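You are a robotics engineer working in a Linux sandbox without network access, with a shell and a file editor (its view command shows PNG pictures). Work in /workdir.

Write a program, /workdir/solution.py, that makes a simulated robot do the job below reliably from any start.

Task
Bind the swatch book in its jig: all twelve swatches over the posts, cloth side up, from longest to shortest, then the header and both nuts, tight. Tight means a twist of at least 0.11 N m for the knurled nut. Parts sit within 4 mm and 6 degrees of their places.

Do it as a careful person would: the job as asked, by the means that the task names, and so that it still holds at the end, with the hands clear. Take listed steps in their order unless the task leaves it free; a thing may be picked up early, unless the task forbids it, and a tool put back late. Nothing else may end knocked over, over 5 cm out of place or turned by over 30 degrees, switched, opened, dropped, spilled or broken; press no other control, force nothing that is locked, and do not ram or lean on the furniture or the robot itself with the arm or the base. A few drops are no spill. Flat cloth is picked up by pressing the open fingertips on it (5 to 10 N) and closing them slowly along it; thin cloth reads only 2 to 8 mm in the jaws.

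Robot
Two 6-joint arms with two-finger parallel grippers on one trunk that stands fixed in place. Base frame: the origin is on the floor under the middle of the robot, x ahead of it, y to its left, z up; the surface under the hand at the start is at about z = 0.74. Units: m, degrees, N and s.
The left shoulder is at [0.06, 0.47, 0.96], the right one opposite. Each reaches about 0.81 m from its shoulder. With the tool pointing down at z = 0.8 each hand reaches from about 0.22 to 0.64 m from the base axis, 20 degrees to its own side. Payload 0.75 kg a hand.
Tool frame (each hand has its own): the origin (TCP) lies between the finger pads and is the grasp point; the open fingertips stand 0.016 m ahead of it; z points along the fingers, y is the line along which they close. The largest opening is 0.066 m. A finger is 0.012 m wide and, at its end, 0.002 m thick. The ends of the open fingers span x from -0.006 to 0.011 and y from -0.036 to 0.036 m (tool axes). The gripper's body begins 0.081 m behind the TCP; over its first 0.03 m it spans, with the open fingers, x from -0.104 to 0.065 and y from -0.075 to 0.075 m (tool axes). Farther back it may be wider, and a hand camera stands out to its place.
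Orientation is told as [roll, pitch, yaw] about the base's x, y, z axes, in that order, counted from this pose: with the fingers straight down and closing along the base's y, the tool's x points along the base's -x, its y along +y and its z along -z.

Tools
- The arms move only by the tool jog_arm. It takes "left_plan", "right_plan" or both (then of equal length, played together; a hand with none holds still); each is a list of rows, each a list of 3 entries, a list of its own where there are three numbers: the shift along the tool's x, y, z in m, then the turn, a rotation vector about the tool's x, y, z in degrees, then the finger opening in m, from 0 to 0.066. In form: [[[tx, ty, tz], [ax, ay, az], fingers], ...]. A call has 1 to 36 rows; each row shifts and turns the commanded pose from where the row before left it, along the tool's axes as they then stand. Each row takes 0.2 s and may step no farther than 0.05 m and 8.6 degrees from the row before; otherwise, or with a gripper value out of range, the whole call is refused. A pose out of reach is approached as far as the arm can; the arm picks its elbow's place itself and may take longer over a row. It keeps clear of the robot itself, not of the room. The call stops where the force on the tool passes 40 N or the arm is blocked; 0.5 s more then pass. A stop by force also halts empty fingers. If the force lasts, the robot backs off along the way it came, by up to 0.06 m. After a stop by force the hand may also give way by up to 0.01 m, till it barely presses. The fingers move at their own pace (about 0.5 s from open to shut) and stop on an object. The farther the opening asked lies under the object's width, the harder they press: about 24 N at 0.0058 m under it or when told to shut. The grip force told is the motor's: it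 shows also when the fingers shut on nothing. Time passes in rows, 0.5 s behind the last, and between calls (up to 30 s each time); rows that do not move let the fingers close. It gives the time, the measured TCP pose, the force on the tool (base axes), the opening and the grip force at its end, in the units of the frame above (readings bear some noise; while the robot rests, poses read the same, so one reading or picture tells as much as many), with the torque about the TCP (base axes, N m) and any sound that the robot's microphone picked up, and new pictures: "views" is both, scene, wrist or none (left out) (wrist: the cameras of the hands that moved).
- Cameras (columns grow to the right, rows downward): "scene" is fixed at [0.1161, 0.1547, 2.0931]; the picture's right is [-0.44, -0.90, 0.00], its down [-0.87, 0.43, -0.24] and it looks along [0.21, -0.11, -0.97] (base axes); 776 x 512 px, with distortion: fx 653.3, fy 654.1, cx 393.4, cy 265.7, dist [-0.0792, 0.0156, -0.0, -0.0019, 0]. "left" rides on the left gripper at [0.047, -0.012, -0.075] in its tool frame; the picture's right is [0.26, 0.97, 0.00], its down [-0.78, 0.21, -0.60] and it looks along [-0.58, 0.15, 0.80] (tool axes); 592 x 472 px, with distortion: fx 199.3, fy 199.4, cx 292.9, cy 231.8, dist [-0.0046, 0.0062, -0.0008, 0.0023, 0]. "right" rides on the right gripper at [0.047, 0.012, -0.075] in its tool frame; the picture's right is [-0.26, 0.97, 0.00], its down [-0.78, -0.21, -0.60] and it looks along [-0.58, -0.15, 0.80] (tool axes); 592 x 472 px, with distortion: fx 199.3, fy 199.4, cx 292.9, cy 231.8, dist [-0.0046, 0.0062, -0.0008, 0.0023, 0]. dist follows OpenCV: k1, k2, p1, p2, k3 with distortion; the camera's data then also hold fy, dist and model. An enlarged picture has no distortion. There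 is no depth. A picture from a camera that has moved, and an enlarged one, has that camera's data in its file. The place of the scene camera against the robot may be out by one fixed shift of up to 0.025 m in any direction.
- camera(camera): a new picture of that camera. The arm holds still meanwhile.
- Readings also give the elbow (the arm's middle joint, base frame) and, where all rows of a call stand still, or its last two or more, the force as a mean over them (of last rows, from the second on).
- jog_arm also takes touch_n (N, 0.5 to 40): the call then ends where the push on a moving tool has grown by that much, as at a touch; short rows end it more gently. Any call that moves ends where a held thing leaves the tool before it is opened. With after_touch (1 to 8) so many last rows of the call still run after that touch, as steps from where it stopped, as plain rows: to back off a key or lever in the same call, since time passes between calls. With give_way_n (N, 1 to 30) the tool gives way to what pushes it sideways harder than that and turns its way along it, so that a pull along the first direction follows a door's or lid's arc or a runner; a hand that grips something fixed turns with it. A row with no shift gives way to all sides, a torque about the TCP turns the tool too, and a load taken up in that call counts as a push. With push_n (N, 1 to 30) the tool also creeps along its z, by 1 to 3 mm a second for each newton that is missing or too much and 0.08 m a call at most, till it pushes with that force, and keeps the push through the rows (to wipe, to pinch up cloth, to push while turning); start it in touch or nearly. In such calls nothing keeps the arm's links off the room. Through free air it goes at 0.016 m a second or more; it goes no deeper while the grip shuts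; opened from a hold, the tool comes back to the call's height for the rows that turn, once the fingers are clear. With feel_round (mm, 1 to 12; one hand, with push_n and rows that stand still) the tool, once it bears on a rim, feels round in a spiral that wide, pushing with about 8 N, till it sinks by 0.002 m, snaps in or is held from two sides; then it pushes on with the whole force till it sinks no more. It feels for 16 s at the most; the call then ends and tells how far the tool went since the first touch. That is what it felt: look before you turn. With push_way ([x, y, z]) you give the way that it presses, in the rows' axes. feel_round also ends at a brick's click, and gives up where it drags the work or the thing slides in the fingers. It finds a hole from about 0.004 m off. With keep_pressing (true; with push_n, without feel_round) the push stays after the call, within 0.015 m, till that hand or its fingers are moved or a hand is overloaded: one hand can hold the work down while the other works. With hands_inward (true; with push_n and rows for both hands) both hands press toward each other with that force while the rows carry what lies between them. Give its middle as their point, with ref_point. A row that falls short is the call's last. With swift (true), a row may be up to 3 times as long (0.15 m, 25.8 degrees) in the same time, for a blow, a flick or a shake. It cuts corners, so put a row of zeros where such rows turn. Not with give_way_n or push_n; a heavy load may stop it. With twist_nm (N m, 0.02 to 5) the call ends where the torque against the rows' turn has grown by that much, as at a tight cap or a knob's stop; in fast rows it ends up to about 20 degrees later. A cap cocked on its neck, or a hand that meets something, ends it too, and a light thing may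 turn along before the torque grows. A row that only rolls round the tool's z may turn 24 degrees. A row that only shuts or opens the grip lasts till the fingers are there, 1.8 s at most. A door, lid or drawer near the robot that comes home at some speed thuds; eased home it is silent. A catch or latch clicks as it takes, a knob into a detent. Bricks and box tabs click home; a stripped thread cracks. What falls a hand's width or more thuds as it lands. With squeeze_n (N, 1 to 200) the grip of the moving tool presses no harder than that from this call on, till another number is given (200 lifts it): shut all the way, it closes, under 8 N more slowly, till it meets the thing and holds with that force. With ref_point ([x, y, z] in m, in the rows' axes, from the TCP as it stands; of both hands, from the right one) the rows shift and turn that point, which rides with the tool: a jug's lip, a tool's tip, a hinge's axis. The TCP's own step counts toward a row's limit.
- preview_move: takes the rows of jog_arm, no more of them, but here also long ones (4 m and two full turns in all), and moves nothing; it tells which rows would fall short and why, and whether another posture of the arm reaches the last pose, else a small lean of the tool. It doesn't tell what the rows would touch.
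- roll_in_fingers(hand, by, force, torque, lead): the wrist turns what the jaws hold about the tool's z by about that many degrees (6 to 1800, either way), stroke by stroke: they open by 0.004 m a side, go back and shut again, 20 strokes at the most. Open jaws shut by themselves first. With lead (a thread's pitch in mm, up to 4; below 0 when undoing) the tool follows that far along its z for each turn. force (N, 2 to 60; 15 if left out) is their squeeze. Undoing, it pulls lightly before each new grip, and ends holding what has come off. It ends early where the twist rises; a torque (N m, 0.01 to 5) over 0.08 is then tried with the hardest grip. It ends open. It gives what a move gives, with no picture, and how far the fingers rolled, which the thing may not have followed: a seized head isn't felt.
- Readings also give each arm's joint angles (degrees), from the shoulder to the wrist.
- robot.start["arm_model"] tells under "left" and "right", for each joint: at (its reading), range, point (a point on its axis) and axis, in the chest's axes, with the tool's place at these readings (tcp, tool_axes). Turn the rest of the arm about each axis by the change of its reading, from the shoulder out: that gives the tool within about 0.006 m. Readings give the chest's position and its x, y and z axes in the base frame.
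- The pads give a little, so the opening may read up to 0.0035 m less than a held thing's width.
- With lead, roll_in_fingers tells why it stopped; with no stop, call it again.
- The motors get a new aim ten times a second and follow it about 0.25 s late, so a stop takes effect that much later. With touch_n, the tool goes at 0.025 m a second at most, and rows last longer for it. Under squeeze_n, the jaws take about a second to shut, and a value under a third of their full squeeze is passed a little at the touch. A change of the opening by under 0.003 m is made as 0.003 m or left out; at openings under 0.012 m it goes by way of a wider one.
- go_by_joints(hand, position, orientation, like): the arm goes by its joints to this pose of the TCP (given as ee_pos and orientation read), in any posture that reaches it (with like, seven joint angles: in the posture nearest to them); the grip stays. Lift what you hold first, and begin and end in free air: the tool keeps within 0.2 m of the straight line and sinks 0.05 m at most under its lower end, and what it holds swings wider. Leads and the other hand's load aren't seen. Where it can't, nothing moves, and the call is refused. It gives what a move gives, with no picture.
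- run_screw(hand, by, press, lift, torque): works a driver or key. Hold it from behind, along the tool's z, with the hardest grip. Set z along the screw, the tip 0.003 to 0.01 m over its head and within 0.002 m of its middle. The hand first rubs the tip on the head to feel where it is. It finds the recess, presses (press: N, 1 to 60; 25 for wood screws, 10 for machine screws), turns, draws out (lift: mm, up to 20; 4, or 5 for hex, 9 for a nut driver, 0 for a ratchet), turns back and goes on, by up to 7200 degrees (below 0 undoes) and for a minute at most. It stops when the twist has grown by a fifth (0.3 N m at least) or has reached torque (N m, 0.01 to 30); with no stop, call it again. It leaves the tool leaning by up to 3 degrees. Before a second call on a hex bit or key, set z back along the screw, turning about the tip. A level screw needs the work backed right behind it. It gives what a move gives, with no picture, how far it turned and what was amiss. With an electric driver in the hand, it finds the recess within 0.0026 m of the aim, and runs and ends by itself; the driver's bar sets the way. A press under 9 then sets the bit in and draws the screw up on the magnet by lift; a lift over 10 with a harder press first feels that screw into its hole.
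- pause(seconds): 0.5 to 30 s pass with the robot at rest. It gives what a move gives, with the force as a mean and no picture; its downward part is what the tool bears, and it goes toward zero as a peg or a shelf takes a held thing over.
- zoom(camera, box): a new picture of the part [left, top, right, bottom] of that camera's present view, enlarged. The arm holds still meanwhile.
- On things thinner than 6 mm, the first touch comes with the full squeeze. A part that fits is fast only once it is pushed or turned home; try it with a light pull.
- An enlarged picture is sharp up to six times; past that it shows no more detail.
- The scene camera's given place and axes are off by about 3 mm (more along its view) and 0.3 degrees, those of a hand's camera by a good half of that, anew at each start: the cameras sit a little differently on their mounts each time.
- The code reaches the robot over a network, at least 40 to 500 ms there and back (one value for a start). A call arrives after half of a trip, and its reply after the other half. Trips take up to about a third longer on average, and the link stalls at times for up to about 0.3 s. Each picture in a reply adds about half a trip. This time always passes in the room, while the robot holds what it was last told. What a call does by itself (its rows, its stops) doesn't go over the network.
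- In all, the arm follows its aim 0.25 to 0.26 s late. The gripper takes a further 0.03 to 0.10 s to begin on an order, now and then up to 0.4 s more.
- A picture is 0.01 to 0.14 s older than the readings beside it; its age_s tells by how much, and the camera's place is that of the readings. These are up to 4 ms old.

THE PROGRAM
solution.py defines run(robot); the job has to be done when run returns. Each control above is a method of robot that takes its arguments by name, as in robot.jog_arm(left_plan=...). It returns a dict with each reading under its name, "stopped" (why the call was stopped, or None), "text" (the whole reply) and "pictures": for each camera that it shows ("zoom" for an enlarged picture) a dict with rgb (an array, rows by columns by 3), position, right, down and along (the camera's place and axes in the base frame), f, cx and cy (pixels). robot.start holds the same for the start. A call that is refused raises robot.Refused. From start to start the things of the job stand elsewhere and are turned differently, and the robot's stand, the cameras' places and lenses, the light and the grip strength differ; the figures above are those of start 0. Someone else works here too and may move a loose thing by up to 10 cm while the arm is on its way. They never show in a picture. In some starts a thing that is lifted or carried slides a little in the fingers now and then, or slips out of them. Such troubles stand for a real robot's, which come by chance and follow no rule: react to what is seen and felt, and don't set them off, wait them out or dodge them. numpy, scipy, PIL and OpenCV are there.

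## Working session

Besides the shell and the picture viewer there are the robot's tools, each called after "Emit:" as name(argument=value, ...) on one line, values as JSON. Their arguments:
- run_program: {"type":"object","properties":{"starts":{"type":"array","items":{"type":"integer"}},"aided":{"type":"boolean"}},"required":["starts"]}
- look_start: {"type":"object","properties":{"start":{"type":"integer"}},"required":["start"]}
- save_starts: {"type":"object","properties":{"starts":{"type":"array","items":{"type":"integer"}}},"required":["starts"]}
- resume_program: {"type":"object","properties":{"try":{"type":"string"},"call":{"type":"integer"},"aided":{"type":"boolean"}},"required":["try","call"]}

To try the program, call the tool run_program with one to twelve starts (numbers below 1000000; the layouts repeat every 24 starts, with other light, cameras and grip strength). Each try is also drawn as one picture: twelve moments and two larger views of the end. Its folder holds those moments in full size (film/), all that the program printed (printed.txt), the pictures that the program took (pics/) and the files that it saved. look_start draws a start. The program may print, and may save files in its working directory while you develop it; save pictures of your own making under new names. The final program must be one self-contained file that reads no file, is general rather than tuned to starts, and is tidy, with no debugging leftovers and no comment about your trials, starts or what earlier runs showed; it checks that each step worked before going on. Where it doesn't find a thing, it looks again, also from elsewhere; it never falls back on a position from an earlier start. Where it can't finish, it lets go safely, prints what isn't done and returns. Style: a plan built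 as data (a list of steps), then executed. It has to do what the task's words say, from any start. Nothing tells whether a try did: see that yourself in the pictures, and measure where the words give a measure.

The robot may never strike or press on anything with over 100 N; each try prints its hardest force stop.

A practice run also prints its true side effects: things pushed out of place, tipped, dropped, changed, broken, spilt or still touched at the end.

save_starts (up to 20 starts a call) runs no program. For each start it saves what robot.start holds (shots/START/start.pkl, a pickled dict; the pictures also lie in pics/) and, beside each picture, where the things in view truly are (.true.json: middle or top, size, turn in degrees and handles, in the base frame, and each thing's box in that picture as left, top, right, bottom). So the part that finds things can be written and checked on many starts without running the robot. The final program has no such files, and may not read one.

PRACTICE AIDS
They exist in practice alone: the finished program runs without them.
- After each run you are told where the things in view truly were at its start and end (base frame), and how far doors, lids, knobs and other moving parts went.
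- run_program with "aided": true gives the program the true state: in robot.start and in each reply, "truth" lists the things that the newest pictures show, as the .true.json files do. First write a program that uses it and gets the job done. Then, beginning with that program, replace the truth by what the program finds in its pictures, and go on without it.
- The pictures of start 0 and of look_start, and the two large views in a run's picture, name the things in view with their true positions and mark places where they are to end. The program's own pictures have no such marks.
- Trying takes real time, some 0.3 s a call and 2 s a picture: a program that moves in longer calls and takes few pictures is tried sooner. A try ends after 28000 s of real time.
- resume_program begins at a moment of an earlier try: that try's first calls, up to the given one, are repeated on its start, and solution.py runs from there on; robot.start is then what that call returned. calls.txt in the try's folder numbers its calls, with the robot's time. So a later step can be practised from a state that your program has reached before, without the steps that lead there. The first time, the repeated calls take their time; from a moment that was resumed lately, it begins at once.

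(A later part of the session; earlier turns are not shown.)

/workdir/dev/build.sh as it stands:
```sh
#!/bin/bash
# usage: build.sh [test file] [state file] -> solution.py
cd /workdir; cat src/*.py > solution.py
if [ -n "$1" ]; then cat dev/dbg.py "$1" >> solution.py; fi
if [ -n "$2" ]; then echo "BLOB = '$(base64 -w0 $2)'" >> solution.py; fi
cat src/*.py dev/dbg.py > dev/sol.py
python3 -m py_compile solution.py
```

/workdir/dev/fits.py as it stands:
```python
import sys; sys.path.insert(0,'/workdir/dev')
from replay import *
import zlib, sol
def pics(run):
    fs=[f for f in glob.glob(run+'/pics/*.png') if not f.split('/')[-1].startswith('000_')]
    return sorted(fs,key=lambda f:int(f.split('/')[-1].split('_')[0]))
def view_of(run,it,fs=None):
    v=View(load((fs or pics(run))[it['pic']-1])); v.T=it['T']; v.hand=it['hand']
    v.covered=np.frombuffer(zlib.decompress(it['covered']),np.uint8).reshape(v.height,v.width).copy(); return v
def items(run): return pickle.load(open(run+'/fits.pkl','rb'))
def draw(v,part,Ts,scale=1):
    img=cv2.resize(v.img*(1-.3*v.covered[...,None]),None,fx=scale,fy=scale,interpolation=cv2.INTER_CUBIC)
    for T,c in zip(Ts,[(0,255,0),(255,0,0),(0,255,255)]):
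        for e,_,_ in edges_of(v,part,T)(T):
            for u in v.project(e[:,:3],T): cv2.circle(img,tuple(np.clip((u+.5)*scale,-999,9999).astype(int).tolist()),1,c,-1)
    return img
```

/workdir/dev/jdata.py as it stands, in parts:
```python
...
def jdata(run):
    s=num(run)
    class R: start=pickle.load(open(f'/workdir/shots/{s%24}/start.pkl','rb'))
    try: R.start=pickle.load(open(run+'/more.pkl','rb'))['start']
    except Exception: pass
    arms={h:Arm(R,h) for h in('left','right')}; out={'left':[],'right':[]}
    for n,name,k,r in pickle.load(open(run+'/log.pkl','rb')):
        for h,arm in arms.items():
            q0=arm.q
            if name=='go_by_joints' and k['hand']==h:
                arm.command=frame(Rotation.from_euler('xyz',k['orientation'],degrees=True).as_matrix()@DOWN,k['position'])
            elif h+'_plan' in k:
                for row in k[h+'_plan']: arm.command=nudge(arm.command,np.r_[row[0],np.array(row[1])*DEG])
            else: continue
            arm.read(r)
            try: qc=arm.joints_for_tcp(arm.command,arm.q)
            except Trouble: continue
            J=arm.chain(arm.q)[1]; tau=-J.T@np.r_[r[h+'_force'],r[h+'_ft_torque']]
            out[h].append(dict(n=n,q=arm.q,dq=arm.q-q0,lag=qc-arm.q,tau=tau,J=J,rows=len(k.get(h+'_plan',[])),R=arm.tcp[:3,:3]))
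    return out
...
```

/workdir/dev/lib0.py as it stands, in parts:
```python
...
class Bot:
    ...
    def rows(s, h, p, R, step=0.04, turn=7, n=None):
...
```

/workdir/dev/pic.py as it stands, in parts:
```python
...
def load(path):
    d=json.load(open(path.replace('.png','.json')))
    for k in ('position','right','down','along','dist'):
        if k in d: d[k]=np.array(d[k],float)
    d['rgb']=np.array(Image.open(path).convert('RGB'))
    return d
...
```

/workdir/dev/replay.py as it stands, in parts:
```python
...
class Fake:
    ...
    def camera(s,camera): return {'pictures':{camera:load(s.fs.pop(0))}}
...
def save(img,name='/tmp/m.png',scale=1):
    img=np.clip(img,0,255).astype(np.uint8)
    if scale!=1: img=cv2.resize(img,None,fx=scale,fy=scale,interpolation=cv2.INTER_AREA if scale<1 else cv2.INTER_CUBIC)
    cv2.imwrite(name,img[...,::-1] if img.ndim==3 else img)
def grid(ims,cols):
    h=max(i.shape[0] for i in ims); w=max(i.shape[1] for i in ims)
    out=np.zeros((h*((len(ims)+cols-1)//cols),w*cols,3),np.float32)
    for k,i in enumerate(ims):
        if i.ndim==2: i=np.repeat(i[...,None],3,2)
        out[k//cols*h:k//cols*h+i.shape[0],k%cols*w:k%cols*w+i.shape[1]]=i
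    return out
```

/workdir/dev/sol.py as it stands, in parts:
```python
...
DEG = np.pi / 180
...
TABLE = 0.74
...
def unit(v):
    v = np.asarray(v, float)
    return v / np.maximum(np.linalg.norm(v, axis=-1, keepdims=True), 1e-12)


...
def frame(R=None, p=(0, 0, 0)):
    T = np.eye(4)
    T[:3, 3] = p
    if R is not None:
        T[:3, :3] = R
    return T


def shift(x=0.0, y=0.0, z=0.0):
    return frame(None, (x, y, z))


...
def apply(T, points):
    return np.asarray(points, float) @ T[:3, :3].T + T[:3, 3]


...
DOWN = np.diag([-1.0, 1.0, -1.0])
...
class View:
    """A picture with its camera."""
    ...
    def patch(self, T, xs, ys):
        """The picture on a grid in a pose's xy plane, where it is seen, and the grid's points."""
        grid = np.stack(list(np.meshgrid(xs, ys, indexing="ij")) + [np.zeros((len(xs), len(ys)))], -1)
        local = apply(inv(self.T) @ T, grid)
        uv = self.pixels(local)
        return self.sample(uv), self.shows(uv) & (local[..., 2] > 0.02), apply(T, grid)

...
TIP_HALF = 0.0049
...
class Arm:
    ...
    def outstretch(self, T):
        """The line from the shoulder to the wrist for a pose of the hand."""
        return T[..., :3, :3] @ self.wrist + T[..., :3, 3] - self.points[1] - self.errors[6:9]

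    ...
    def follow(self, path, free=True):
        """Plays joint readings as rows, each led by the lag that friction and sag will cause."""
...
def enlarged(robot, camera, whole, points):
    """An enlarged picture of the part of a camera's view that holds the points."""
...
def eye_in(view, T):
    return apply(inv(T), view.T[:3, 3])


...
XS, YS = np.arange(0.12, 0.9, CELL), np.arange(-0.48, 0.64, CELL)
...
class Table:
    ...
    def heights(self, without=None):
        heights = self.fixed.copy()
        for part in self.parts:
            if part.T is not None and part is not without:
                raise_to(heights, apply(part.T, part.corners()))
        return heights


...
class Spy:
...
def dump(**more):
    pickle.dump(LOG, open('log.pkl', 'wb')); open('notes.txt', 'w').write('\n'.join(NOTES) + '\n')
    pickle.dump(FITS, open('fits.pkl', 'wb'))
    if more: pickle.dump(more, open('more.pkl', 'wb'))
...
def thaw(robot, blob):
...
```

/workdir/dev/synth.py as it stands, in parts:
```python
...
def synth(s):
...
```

View /tmp/m.png

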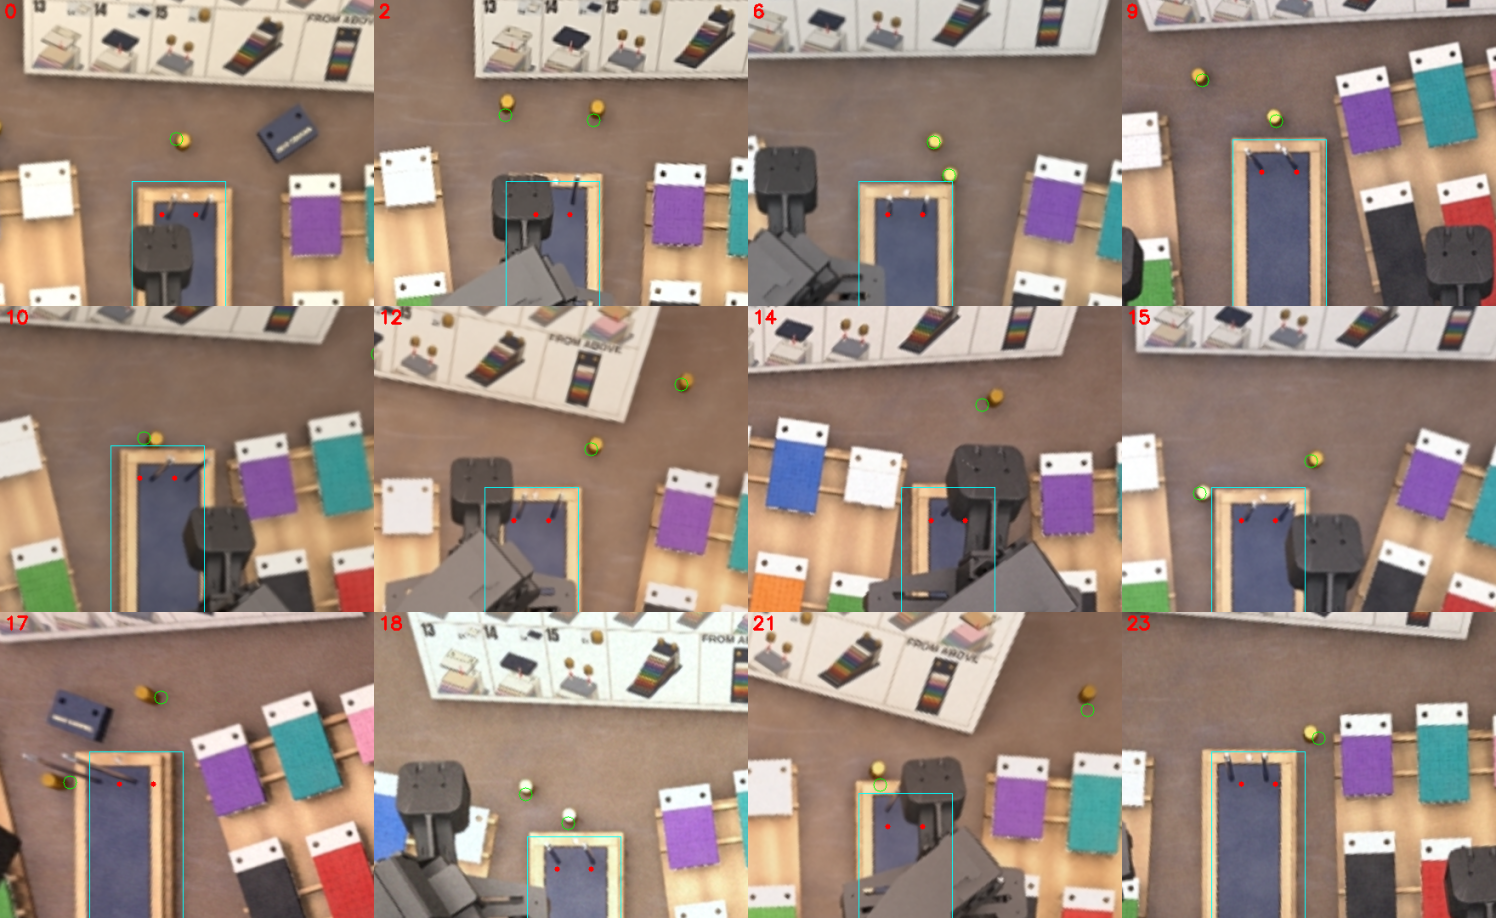

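```bash
cd /workdir; cat > dev/nutsearch.py <<'EOF'
import sys; sys.path.insert(0,'/workdir/dev')
from synth import *
def bdist(P,lo,hi):
    return np.linalg.norm(np.maximum(np.maximum(np.array(lo)-P,P-np.array(hi)),0),axis=-1)
def hand_dist(P,arm,o):
    """distance of points (hand frame) from the hand's parts"""
    d=np.minimum(bdist(P,(-.036,-.075,-.135),(.025,.075,-.097)),bdist(P,(-.107,-.023,-.155),(-.036,.023,-.097)))
    d=np.minimum(d,bdist(P,(-.032,-.032,-.24),(.032,.032,-.135)))
    d=np.minimum(d,np.linalg.norm(P-arm.mount[:3,3]+(0,0,.004),axis=-1)-.015)
    e=np.clip(-P[...,2],0,.06); y=abs(P[...,1])-o/2
    f=np.stack([np.maximum(np.maximum(-(TIP_HALF+.38*e)-P[...,0],P[...,0]-(TIP_HALF+.33*e)),0),np.maximum(np.maximum(.11*e-y,y-.0025-.47*e),0),np.maximum(np.maximum(P[...,2],-.097-P[...,2]),0)],-1)
    return np.minimum(d,.92*np.linalg.norm(f,axis=-1))
def reach(arm,T):
    s=arm.outstretch(T); n=np.linalg.norm(s,axis=-1)
    j2=90-np.degrees(np.arcsin(s[...,2]/n))-np.degrees(np.arccos(np.minimum(n/.606,1)))-11.2
    return np.where(n>.601,-1,69.3-j2)
def obstacles(tb,n):
    h=tb.heights(n); h[h>.84]=TABLE; X,Y=np.meshgrid(XS,YS,indexing='ij')
    near=np.hypot(X-n.T[0,3],Y-n.T[1,3]); edge=cv2.morphologyEx(h,cv2.MORPH_GRADIENT,np.ones((3,3)))>.002
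    ii,jj=np.indices(h.shape)
    k=(near<.16)&(h>TABLE+.002)&(h<.83)&((edge&((ii+jj)%5==0)&((near<.04)|(h>.77)))|((ii%14==0)&(jj%14==0)))
    P=[np.c_[X[k],Y[k],h[k]]]
    for y in(-.02,.02): P.append(apply(tb.posts,[(0,y,-z) for z in np.arange(.002,.078,.004)]))
    return np.vstack(P),np.r_[np.zeros(k.sum()),np.full(38,.003)]
def search(arm,tb,n,offs=((.028,0),(.046,.012),(.046,-.012),(.066,.02),(.066,-.02),(.066,0))):
    p=n.T[:3,3]; az0=np.arctan2(*(p[:2]-arm.points[1][:2])[::-1]); O,rad=obstacles(tb,n); rows=[]
    L,D,Rr=[a.ravel() for a in np.meshgrid(np.arange(0,60,3),np.arange(-90,91,6),np.arange(-180,180,10),indexing='ij')]
    psi=np.degrees(np.arcsin(np.sin(L*DEG)*abs(np.sin(Rr*DEG))))
    R=Rotation.from_euler('ZY',np.c_[az0+D*DEG,-L*DEG]).as_matrix()@DOWN@Rotation.from_euler('z',(Rr*DEG)[:,None]).as_matrix()
    for o,e in offs:
        T=np.tile(np.eye(4),(len(R),1,1)); T[:,:3,:3]=R; T[:,:3,3]=p-(0,0,.0045)+R@np.array([0,e,.0015])
        low=T[:,2,3]-abs(R[:,2,1])*(o/2+.0025)-abs(R[:,2,0])*TIP_HALF
        cam=T[:,2,3]+R[:,2]@(arm.mount[:3,3]-(0,0,.004))-.015
        d405=T[:,2,3]+R[:,2]@(-.107,0,-.097)-abs(R[:,2,1])*.023
        r=np.minimum(reach(arm,T),reach(arm,shift(z=.01)@T)); ok=np.where((r>0)&(psi<=36)&(low>TABLE)&(cam>TABLE+.004)&(d405>TABLE+.004))[0]
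        for ch in np.array_split(ok,len(ok)//400+1):
            if len(ch)==0: continue
            P=np.einsum('nji,nkj->nki',R[ch],O[None]-T[ch,None,:3,3])
            m=(hand_dist(P,arm,o)-rad); m[:,O[:,2]<.76]+=.002; m=m.min(1)
            rows.append(np.c_[m*1000,r[ch],psi[ch],L[ch],D[ch],Rr[ch],np.full(len(ch),o*1000),np.full(len(ch),e*1000)])
    return np.vstack(rows) if rows else np.zeros((0,8))
if __name__=='__main__':
  for s in map(int,sys.argv[1:]):
    arms,tb=synth(s)
    for n in tb.nuts:
        if n.T is None or np.linalg.norm(n.T[:2,3]-tb.posts[:2,3])>.125: continue
        A=[np.c_[r,np.full(len(r),k)] for k,r in enumerate(search(a,tb,n) for a in arms)]; A=np.vstack(A)
        print(s,tb.posts[:2,3],n.T[:2,3].round(3).tolist())
        for lim in(1,12,24,36):
            B=A[A[:,2]<=lim]
            if len(B): b=B[np.argmax(np.minimum(B[:,0],3*B[:,1]+2))]; print('   psi<=%d margin %.0f j2room %.1f psi %.0f lean %d daz %d roll %d open %d off %d arm %d'%(lim,*b),flush=True)
EOF
(python3 dev/nutsearch.py 0 6 9 10 15 > /tmp/o1 &  python3 dev/nutsearch.py 17 18 21 23 19 4 3 > /tmp/o2; wait); cat /tmp/o1 /tmp/o2
```

```text
0 [0.53 0.02] [0.617, 0.023]
   psi<=1 margin 7 j2room 2.9 psi 0 lean 54 daz -18 roll 0 open 66 off 20 arm 0
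   psi<=12 margin 7 j2room 2.9 psi 0 lean 54 daz -18 roll 0 open 66 off 20 arm 0
   psi<=24 margin 10 j2room 2.7 psi 23 lean 51 daz -24 roll 30 open 28 off 0 arm 0
   psi<=36 margin 10 j2room 2.7 psi 23 lean 51 daz -24 roll 30 open 28 off 0 arm 0
6 [0.53 0.07] [0.574, 0.019]
   psi<=1 margin 4 j2room 1.5 psi 0 lean 48 daz 36 roll 0 open 66 off 20 arm 1
   psi<=12 margin 7 j2room 1.7 psi 8 lean 51 daz 36 roll 10 open 66 off 20 arm 1
   psi<=24 margin 11 j2room 4.8 psi 23 lean 51 daz 24 roll 30 open 46 off 12 arm 1
   psi<=36 margin 13 j2room 3.5 psi 35 lean 48 daz 24 roll 50 open 46 off 12 arm 1
6 [0.53 0.07] [0.613, 0.037]
   psi<=1 margin -1 j2room 0.7 psi 0 lean 33 daz 18 roll 0 open 46 off 12 arm 0
   psi<=12 margin 2 j2room 3.0 psi 11 lean 33 daz 6 roll -20 open 46 off 12 arm 0
   psi<=24 margin 4 j2room 0.4 psi 20 lean 42 daz -30 roll -30 open 28 off 0 arm 0
   psi<=36 margin 7 j2room 1.0 psi 35 lean 36 daz -12 roll -80 open 46 off -12 arm 0
9 [0.58 0.07] [0.638, 0.074]
   psi<=1 margin 2 j2room 0.3 psi 0 lean 51 daz -36 roll 0 open 28 off 0 arm 0
   psi<=12 margin 2 j2room 1.5 psi 8 lean 51 daz -30 roll -10 open 46 off 12 arm 0
   psi<=24 margin 3 j2room 0.3 psi 16 lean 54 daz -36 roll -20 open 28 off 0 arm 0
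   psi<=36 margin 3 j2room 0.3 psi 16 lean 54 daz -36 roll -20 open 28 off 0 arm 0
10 [0.58 0.07] [0.625, 0.085]
   psi<=1 margin 4 j2room 1.9 psi 0 lean 30 daz -36 roll 0 open 66 off -20 arm 0
   psi<=12 margin 6 j2room 4.2 psi 6 lean 39 daz -42 roll 170 open 66 off 20 arm 0
   psi<=24 margin 6 j2room 4.2 psi 6 lean 39 daz -42 roll 170 open 66 off 20 arm 0
   psi<=36 margin 6 j2room 4.2 psi 6 lean 39 daz -42 roll 170 open 66 off 20 arm 0
15 [0.53 0.12] [0.598, 0.058]
   psi<=1 margin 9 j2room 3.5 psi 0 lean 27 daz 6 roll 0 open 66 off -20 arm 0
   psi<=12 margin 11 j2room 3.3 psi 9 lean 27 daz -6 roll -20 open 66 off -20 arm 0
   psi<=24 margin 14 j2room 3.5 psi 23 lean 30 daz -18 roll -50 open 66 off -20 arm 0
   psi<=36 margin 14 j2room 3.5 psi 23 lean 30 daz -18 roll -50 open 66 off -20 arm 0
15 [0.53 0.12] [0.559, 0.189]
   psi<=1 margin 22 j2room 10.6 psi 0 lean 9 daz -84 roll 0 open 66 off 0 arm 0
   psi<=12 margin 22 j2room 9.1 psi 7 lean 9 daz -66 roll 50 open 66 off 20 arm 0
   psi<=24 margin 22 j2room 9.1 psi 7 lean 9 daz -66 roll 50 open 66 off 20 arm 0
   psi<=36 margin 22 j2room 9.1 psi 7 lean 9 daz -66 roll 50 open 66 off 20 arm 0
17 [0.58 0.12] [0.679, 0.091]
   psi<=1 margin -3 j2room 0.1 psi 0 lean 42 daz -12 roll -180 open 28 off 0 arm 0
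   psi<=12 margin -3 j2room 0.1 psi 0 lean 42 daz -12 roll -180 open 28 off 0 arm 0
   psi<=24 margin 1 j2room 0.2 psi 20 lean 42 daz -6 roll -30 open 28 off 0 arm 0
   psi<=36 margin 3 j2room 0.5 psi 35 lean 48 daz -18 roll -50 open 46 off -12 arm 0
17 [0.58 0.12] [0.58, 0.198]
   psi<=1 margin 21 j2room 19.4 psi 0 lean 42 daz -54 roll 0 open 66 off -20 arm 0
   psi<=12 margin 21 j2room 17.3 psi 7 lean 42 daz -60 roll -10 open 66 off -20 arm 0
   psi<=24 margin 23 j2room 20.8 psi 23 lean 27 daz -24 roll 60 open 66 off 20 arm 0
   psi<=36 margin 25 j2room 23.5 psi 29 lean 30 daz -12 roll 80 open 66 off 20 arm 0
18 [ 0.48 -0.03] [0.566, 0.027]
   psi<=1 margin 26 j2room 9.1 psi 0 lean 36 daz -18 roll 0 open 46 off 12 arm 0
   psi<=12 margin 27 j2room 9.3 psi 6 lean 36 daz -18 roll -10 open 46 off 12 arm 0
   psi<=24 margin 27 j2room 9.3 psi 6 lean 36 daz -18 roll -10 open 46 off 12 arm 0
   psi<=36 margin 27 j2room 9.3 psi 6 lean 36 daz -18 roll -10 open 46 off 12 arm 0
18 [ 0.48 -0.03] [0.532, -0.023]
   psi<=1 margin 3 j2room 1.5 psi 0 lean 27 daz -30 roll 0 open 66 off -20 arm 0
   psi<=12 margin 6 j2room 1.7 psi 9 lean 18 daz 6 roll 30 open 66 off 20 arm 1
   psi<=24 margin 7 j2room 4.0 psi 22 lean 24 daz 42 roll -110 open 28 off 0 arm 1
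   psi<=36 margin 10 j2room 3.6 psi 29 lean 30 daz 48 roll -100 open 46 off -12 arm 1
21 [0.53 0.07] [0.577, 0.1]
   psi<=1 margin 6 j2room 1.4 psi 0 lean 9 daz 42 roll -180 open 66 off -20 arm 0
   psi<=12 margin 13 j2room 4.0 psi 8 lean 9 daz -36 roll 70 open 66 off -20 arm 0
   psi<=24 margin 13 j2room 4.0 psi 8 lean 9 daz -36 roll 70 open 66 off -20 arm 0
   psi<=36 margin 13 j2room 4.0 psi 8 lean 9 daz -36 roll 70 open 66 off -20 arm 0
23 [0.58 0.12] [0.632, 0.049]
   psi<=1 margin 2 j2room 1.8 psi 0 lean 54 daz 36 roll 0 open 66 off 20 arm 0
   psi<=12 margin 2 j2room 1.8 psi 0 lean 54 daz 36 roll 0 open 66 off 20 arm 0
   psi<=24 margin 2 j2room 1.8 psi 0 lean 54 daz 36 roll 0 open 66 off 20 arm 0
   psi<=36 margin 2 j2room 1.8 psi 0 lean 54 daz 36 roll 0 open 66 off 20 arm 0
19 [0.48 0.07] [0.549, 0.058]
   psi<=1 margin 12 j2room 5.3 psi 0 lean 36 daz -54 roll -180 open 28 off 0 arm 0
   psi<=12 margin 16 j2room 5.0 psi 10 lean 21 daz -36 roll -30 open 46 off 12 arm 0
   psi<=24 margin 19 j2room 6.3 psi 23 lean 30 daz -48 roll -50 open 28 off 0 arm 0
   psi<=36 margin 21 j2room 7.8 psi 31 lean 36 daz -48 roll -60 open 28 off 0 arm 0
4 [0.48 0.12] [0.56, 0.098]
   psi<=1 margin 18 j2room 6.2 psi 0 lean 33 daz -54 roll 0 open 46 off 12 arm 0
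   psi<=12 margin 22 j2room 7.0 psi 7 lean 15 daz -30 roll -30 open 66 off 20 arm 0
   psi<=24 margin 27 j2room 8.8 psi 21 lean 21 daz -30 roll -90 open 66 off -20 arm 0
   psi<=36 margin 27 j2room 8.8 psi 21 lean 21 daz -30 roll -90 open 66 off -20 arm 0
3 [0.53 0.07] [0.614, 0.091]
   psi<=1 margin 21 j2room 6.2 psi 0 lean 42 daz -30 roll 0 open 66 off 20 arm 0
   psi<=12 margin 21 j2room 6.2 psi 0 lean 42 daz -30 roll 0 open 66 off 20 arm 0
   psi<=24 margin 22 j2room 7.0 psi 13 lean 42 daz -36 roll 20 open 28 off 0 arm 0
   psi<=36 margin 24 j2room 7.3 psi 32 lean 33 daz -18 roll -100 open 46 off -12 arm 0
```

```bash
cd /workdir
cat > dev/t_shape.py <<'EOF'
def run(robot):
    robot = Spy(robot)
    arms, table = thaw(robot, BLOB)
    try:
        arm = arms[0]; arm.opening = 0.028
        scene = View(robot.camera(camera='scene')['pictures']['scene'])
        for q in ([50, 10, 100, 0, -36, 90], [50, 10, 100, 0, -36, -90], [50, 10, 100, 0, -36, 168], [50, 20, 55, 0, -95, 0]):
            q = np.array(q) * DEG; q0 = arm.q
            arm.follow([q0 + (q - q0) * k / 30 for k in range(1, 31)])
            v = enlarged(robot, 'scene', scene, apply(arm.pose, np.mgrid[-.08:.08:2j, -.08:.08:2j, -.17:.0:2j].reshape(3, -1).T))
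            V.append((STATE['pics'], arm.pose, table.lift))
    except Exception:
        traceback.print_exc(limit=-3)
    finally:
        dump(V=V)
V = []
EOF
dev/build.sh dev/t_shape.py dev/s0.bin
cat > /tmp/a.py <<'EOF'
import sys; sys.path.insert(0,'/workdir/dev')
from fits import *
run='/workdir/runs/021_start0'; fs=pics(run); V=pickle.load(open(run+'/more.pkl','rb'))['V']
ims=[]
for k,(n,T,lift) in enumerate(V):
    v=View(load(fs[n-1])); v.T[2,3]+=lift
    print(unit(eye_in(v,T@shift(z=-.1))),np.linalg.norm(eye_in(v,T)))
    c=.00033
    if k<2: P=T@frame(np.array([[0,0,-1],[1,0,0],[0,-1,0]]).T); xs=np.arange(-.01,.16,c); ys=np.arange(-.115,.075,c)
    elif k==2: P=T@frame(np.array([[0,0,-1],[0,1,0],[1,0,0]]).T); xs=np.arange(-.01,.16,c); ys=np.arange(-.095,.095,c)
    else: P=T@shift(z=-.1); xs=np.arange(-.1,.07,c); ys=np.arange(-.095,.095,c)
    img=v.patch(P,xs,ys)[0]; img=255*(img/255)**.55
    img=np.ascontiguousarray(img)
    for g in range(-10,25,2):
        r=int((g*.01-xs[0])/c); cc=int((g*.01-ys[0])/c)
        if 0<=r<len(xs): img[r,::4]=(0,255,0); cv2.putText(img,str(g*10),(0,r),0,.4,(255,0,0))
        if 0<=cc<len(ys): img[::4,cc]=(0,255,0); cv2.putText(img,str(g*10),(cc,12),0,.4,(255,0,0))
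    ims.append(img)
save(grid(ims,2))
EOF
```

```text
(no output)
```

Emit:
resume_program(try="016_start0", call=395, aided=true)

```text
start 0: the program ran to its end; ended at 663 s after 10 calls; force stops 0; side effects: none; picture: runs/021_start0/film.png
truly, at the start (base frame, m): black swatch middle [0.356, -0.136, 0.756], turned -88.0 degrees; brown swatch middle [0.369, 0.341, 0.756], turned -85.0 degrees; red swatch middle [0.359, -0.224, 0.756], turned -88.0 degrees; orange swatch middle [0.376, 0.253, 0.756], turned -85.0 degrees; yellow swatch middle [0.361, -0.312, 0.756], turned -88.0 degrees; green swatch middle [0.384, 0.166, 0.756], turned -85.0 degrees; teal swatch middle [0.534, -0.218, 0.756], turned -88.0 degrees; blue swatch middle [0.551, 0.269, 0.756], turned -85.0 degrees; purple swatch middle [0.531, -0.131, 0.756], turned -88.0 degrees; pink swatch middle [0.536, -0.306, 0.756], turned -88.0 degrees; beige swatch middle [0.543, 0.357, 0.756], turned -85.0 degrees; white swatch middle [0.558, 0.181, 0.756], turned -85.0 degrees; book header middle [0.63, -0.1, 0.745], turned -56.0 degrees; knurled nut middle [0.633, 0.242, 0.748], turned -74.0 degrees; knurled nut middle [0.617, 0.023, 0.748], turned 77.0 degrees; ribbed board middle [0.446, -0.221, 0.747], turned -88.0 degrees
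truly, at the end (base frame, m): black swatch middle [0.454, 0.021, 0.757], turned -90.0 degrees; brown swatch middle [0.46, 0.02, 0.762], turned -90.0 degrees; red swatch middle [0.464, 0.021, 0.767], turned -90.0 degrees; orange swatch middle [0.469, 0.021, 0.772], turned -90.0 degrees; yellow swatch middle [0.474, 0.02, 0.777], turned -90.0 degrees; green swatch middle [0.479, 0.021, 0.782], turned -90.0 degrees; teal swatch middle [0.484, 0.02, 0.787], turned -91.0 degrees; blue swatch middle [0.49, 0.021, 0.792], turned -90.0 degrees; purple swatch middle [0.494, 0.02, 0.796], turned -90.0 degrees; pink swatch middle [0.499, 0.021, 0.801], turned -90.0 degrees; beige swatch middle [0.504, 0.021, 0.806], turned -89.0 degrees; white swatch middle [0.509, 0.02, 0.811], turned -89.0 degrees; book header middle [0.519, 0.019, 0.819], turned -90.0 degrees; knurled nut middle [0.633, 0.242, 0.748], turned -74.0 degrees; knurled nut middle [0.617, 0.023, 0.748], turned 77.0 degrees
```

```bash
cd /workdir; python3 /tmp/a.py
```

```text
[ 0.2  -0.98  0.03] 0.9446670836924231
[-0.2   0.98  0.03] 0.947102050066609
[ 1.   -0.01  0.03] 0.9440143988190355
[ 0.16 -0.21  0.96] 0.6006606666082989
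```

View /tmp/m.png

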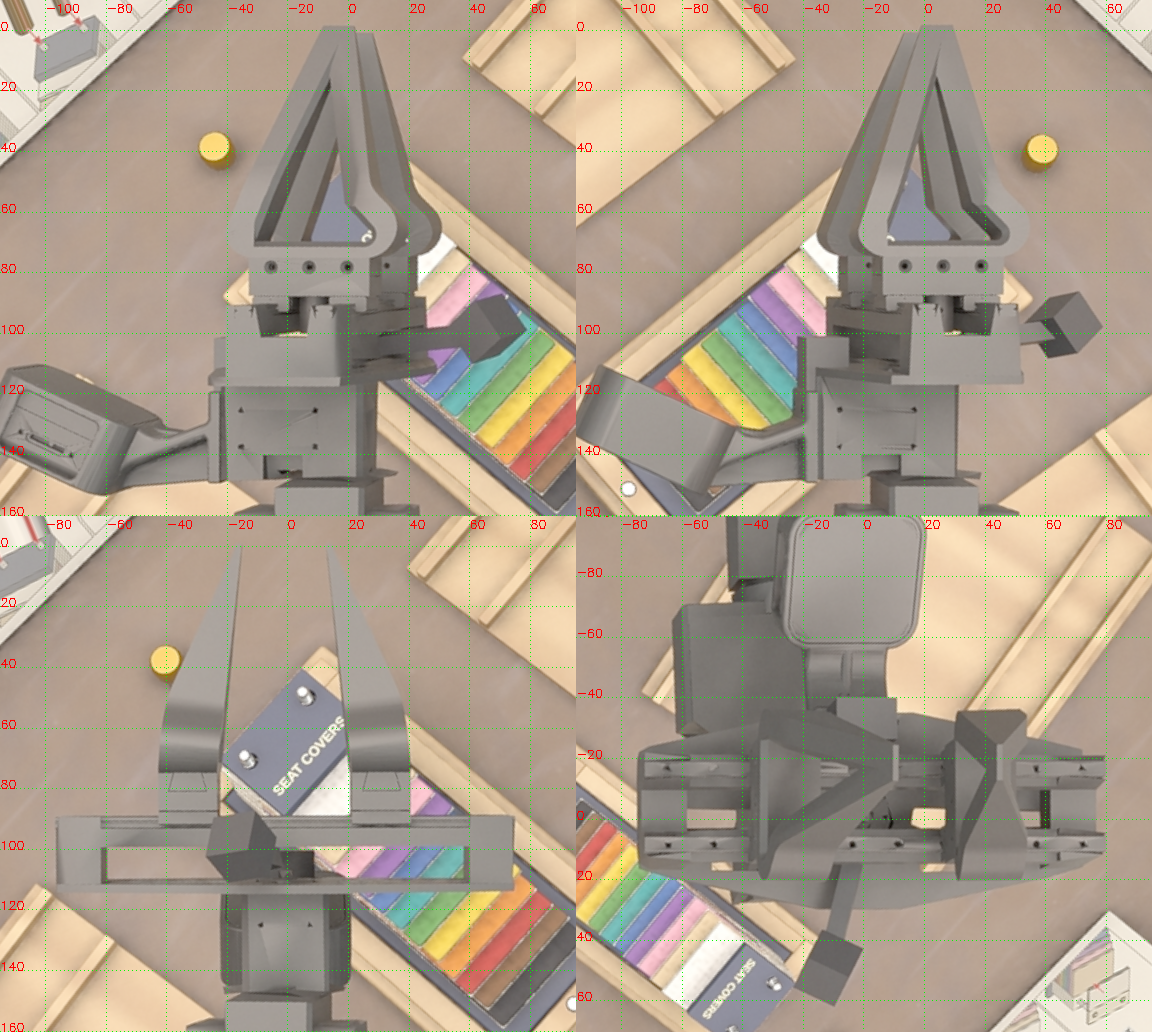

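```bash
cd /workdir; ls; ls src dev; wc -l src/*.py
```

```text
__pycache__
dev
pics
runs
shots
solution.py
src
start0
dev:
ba.py
build.sh
calfit.py
dbg.py
fits.py
jdata.py
jl.py
kin.py
lib0.py
mont.py
nutsearch.py
pic.py
replay.py
s0.bin
s3.bin
sol.py
synth.py
t_cal.py
t_nut.py
t_pick.py
t_shape.py
t_survey.py
vis.py

src:
a_geometry.py
b_view.py
c_arm.py
d_parts.py
e_survey.py
f_calibrate.py
g_route.py
h_carry.py
  108 src/a_geometry.py
  183 src/b_view.py
  295 src/c_arm.py
  259 src/d_parts.py
  169 src/e_survey.py
   83 src/f_calibrate.py
  129 src/g_route.py
  146 src/h_carry.py
 1372 total
```

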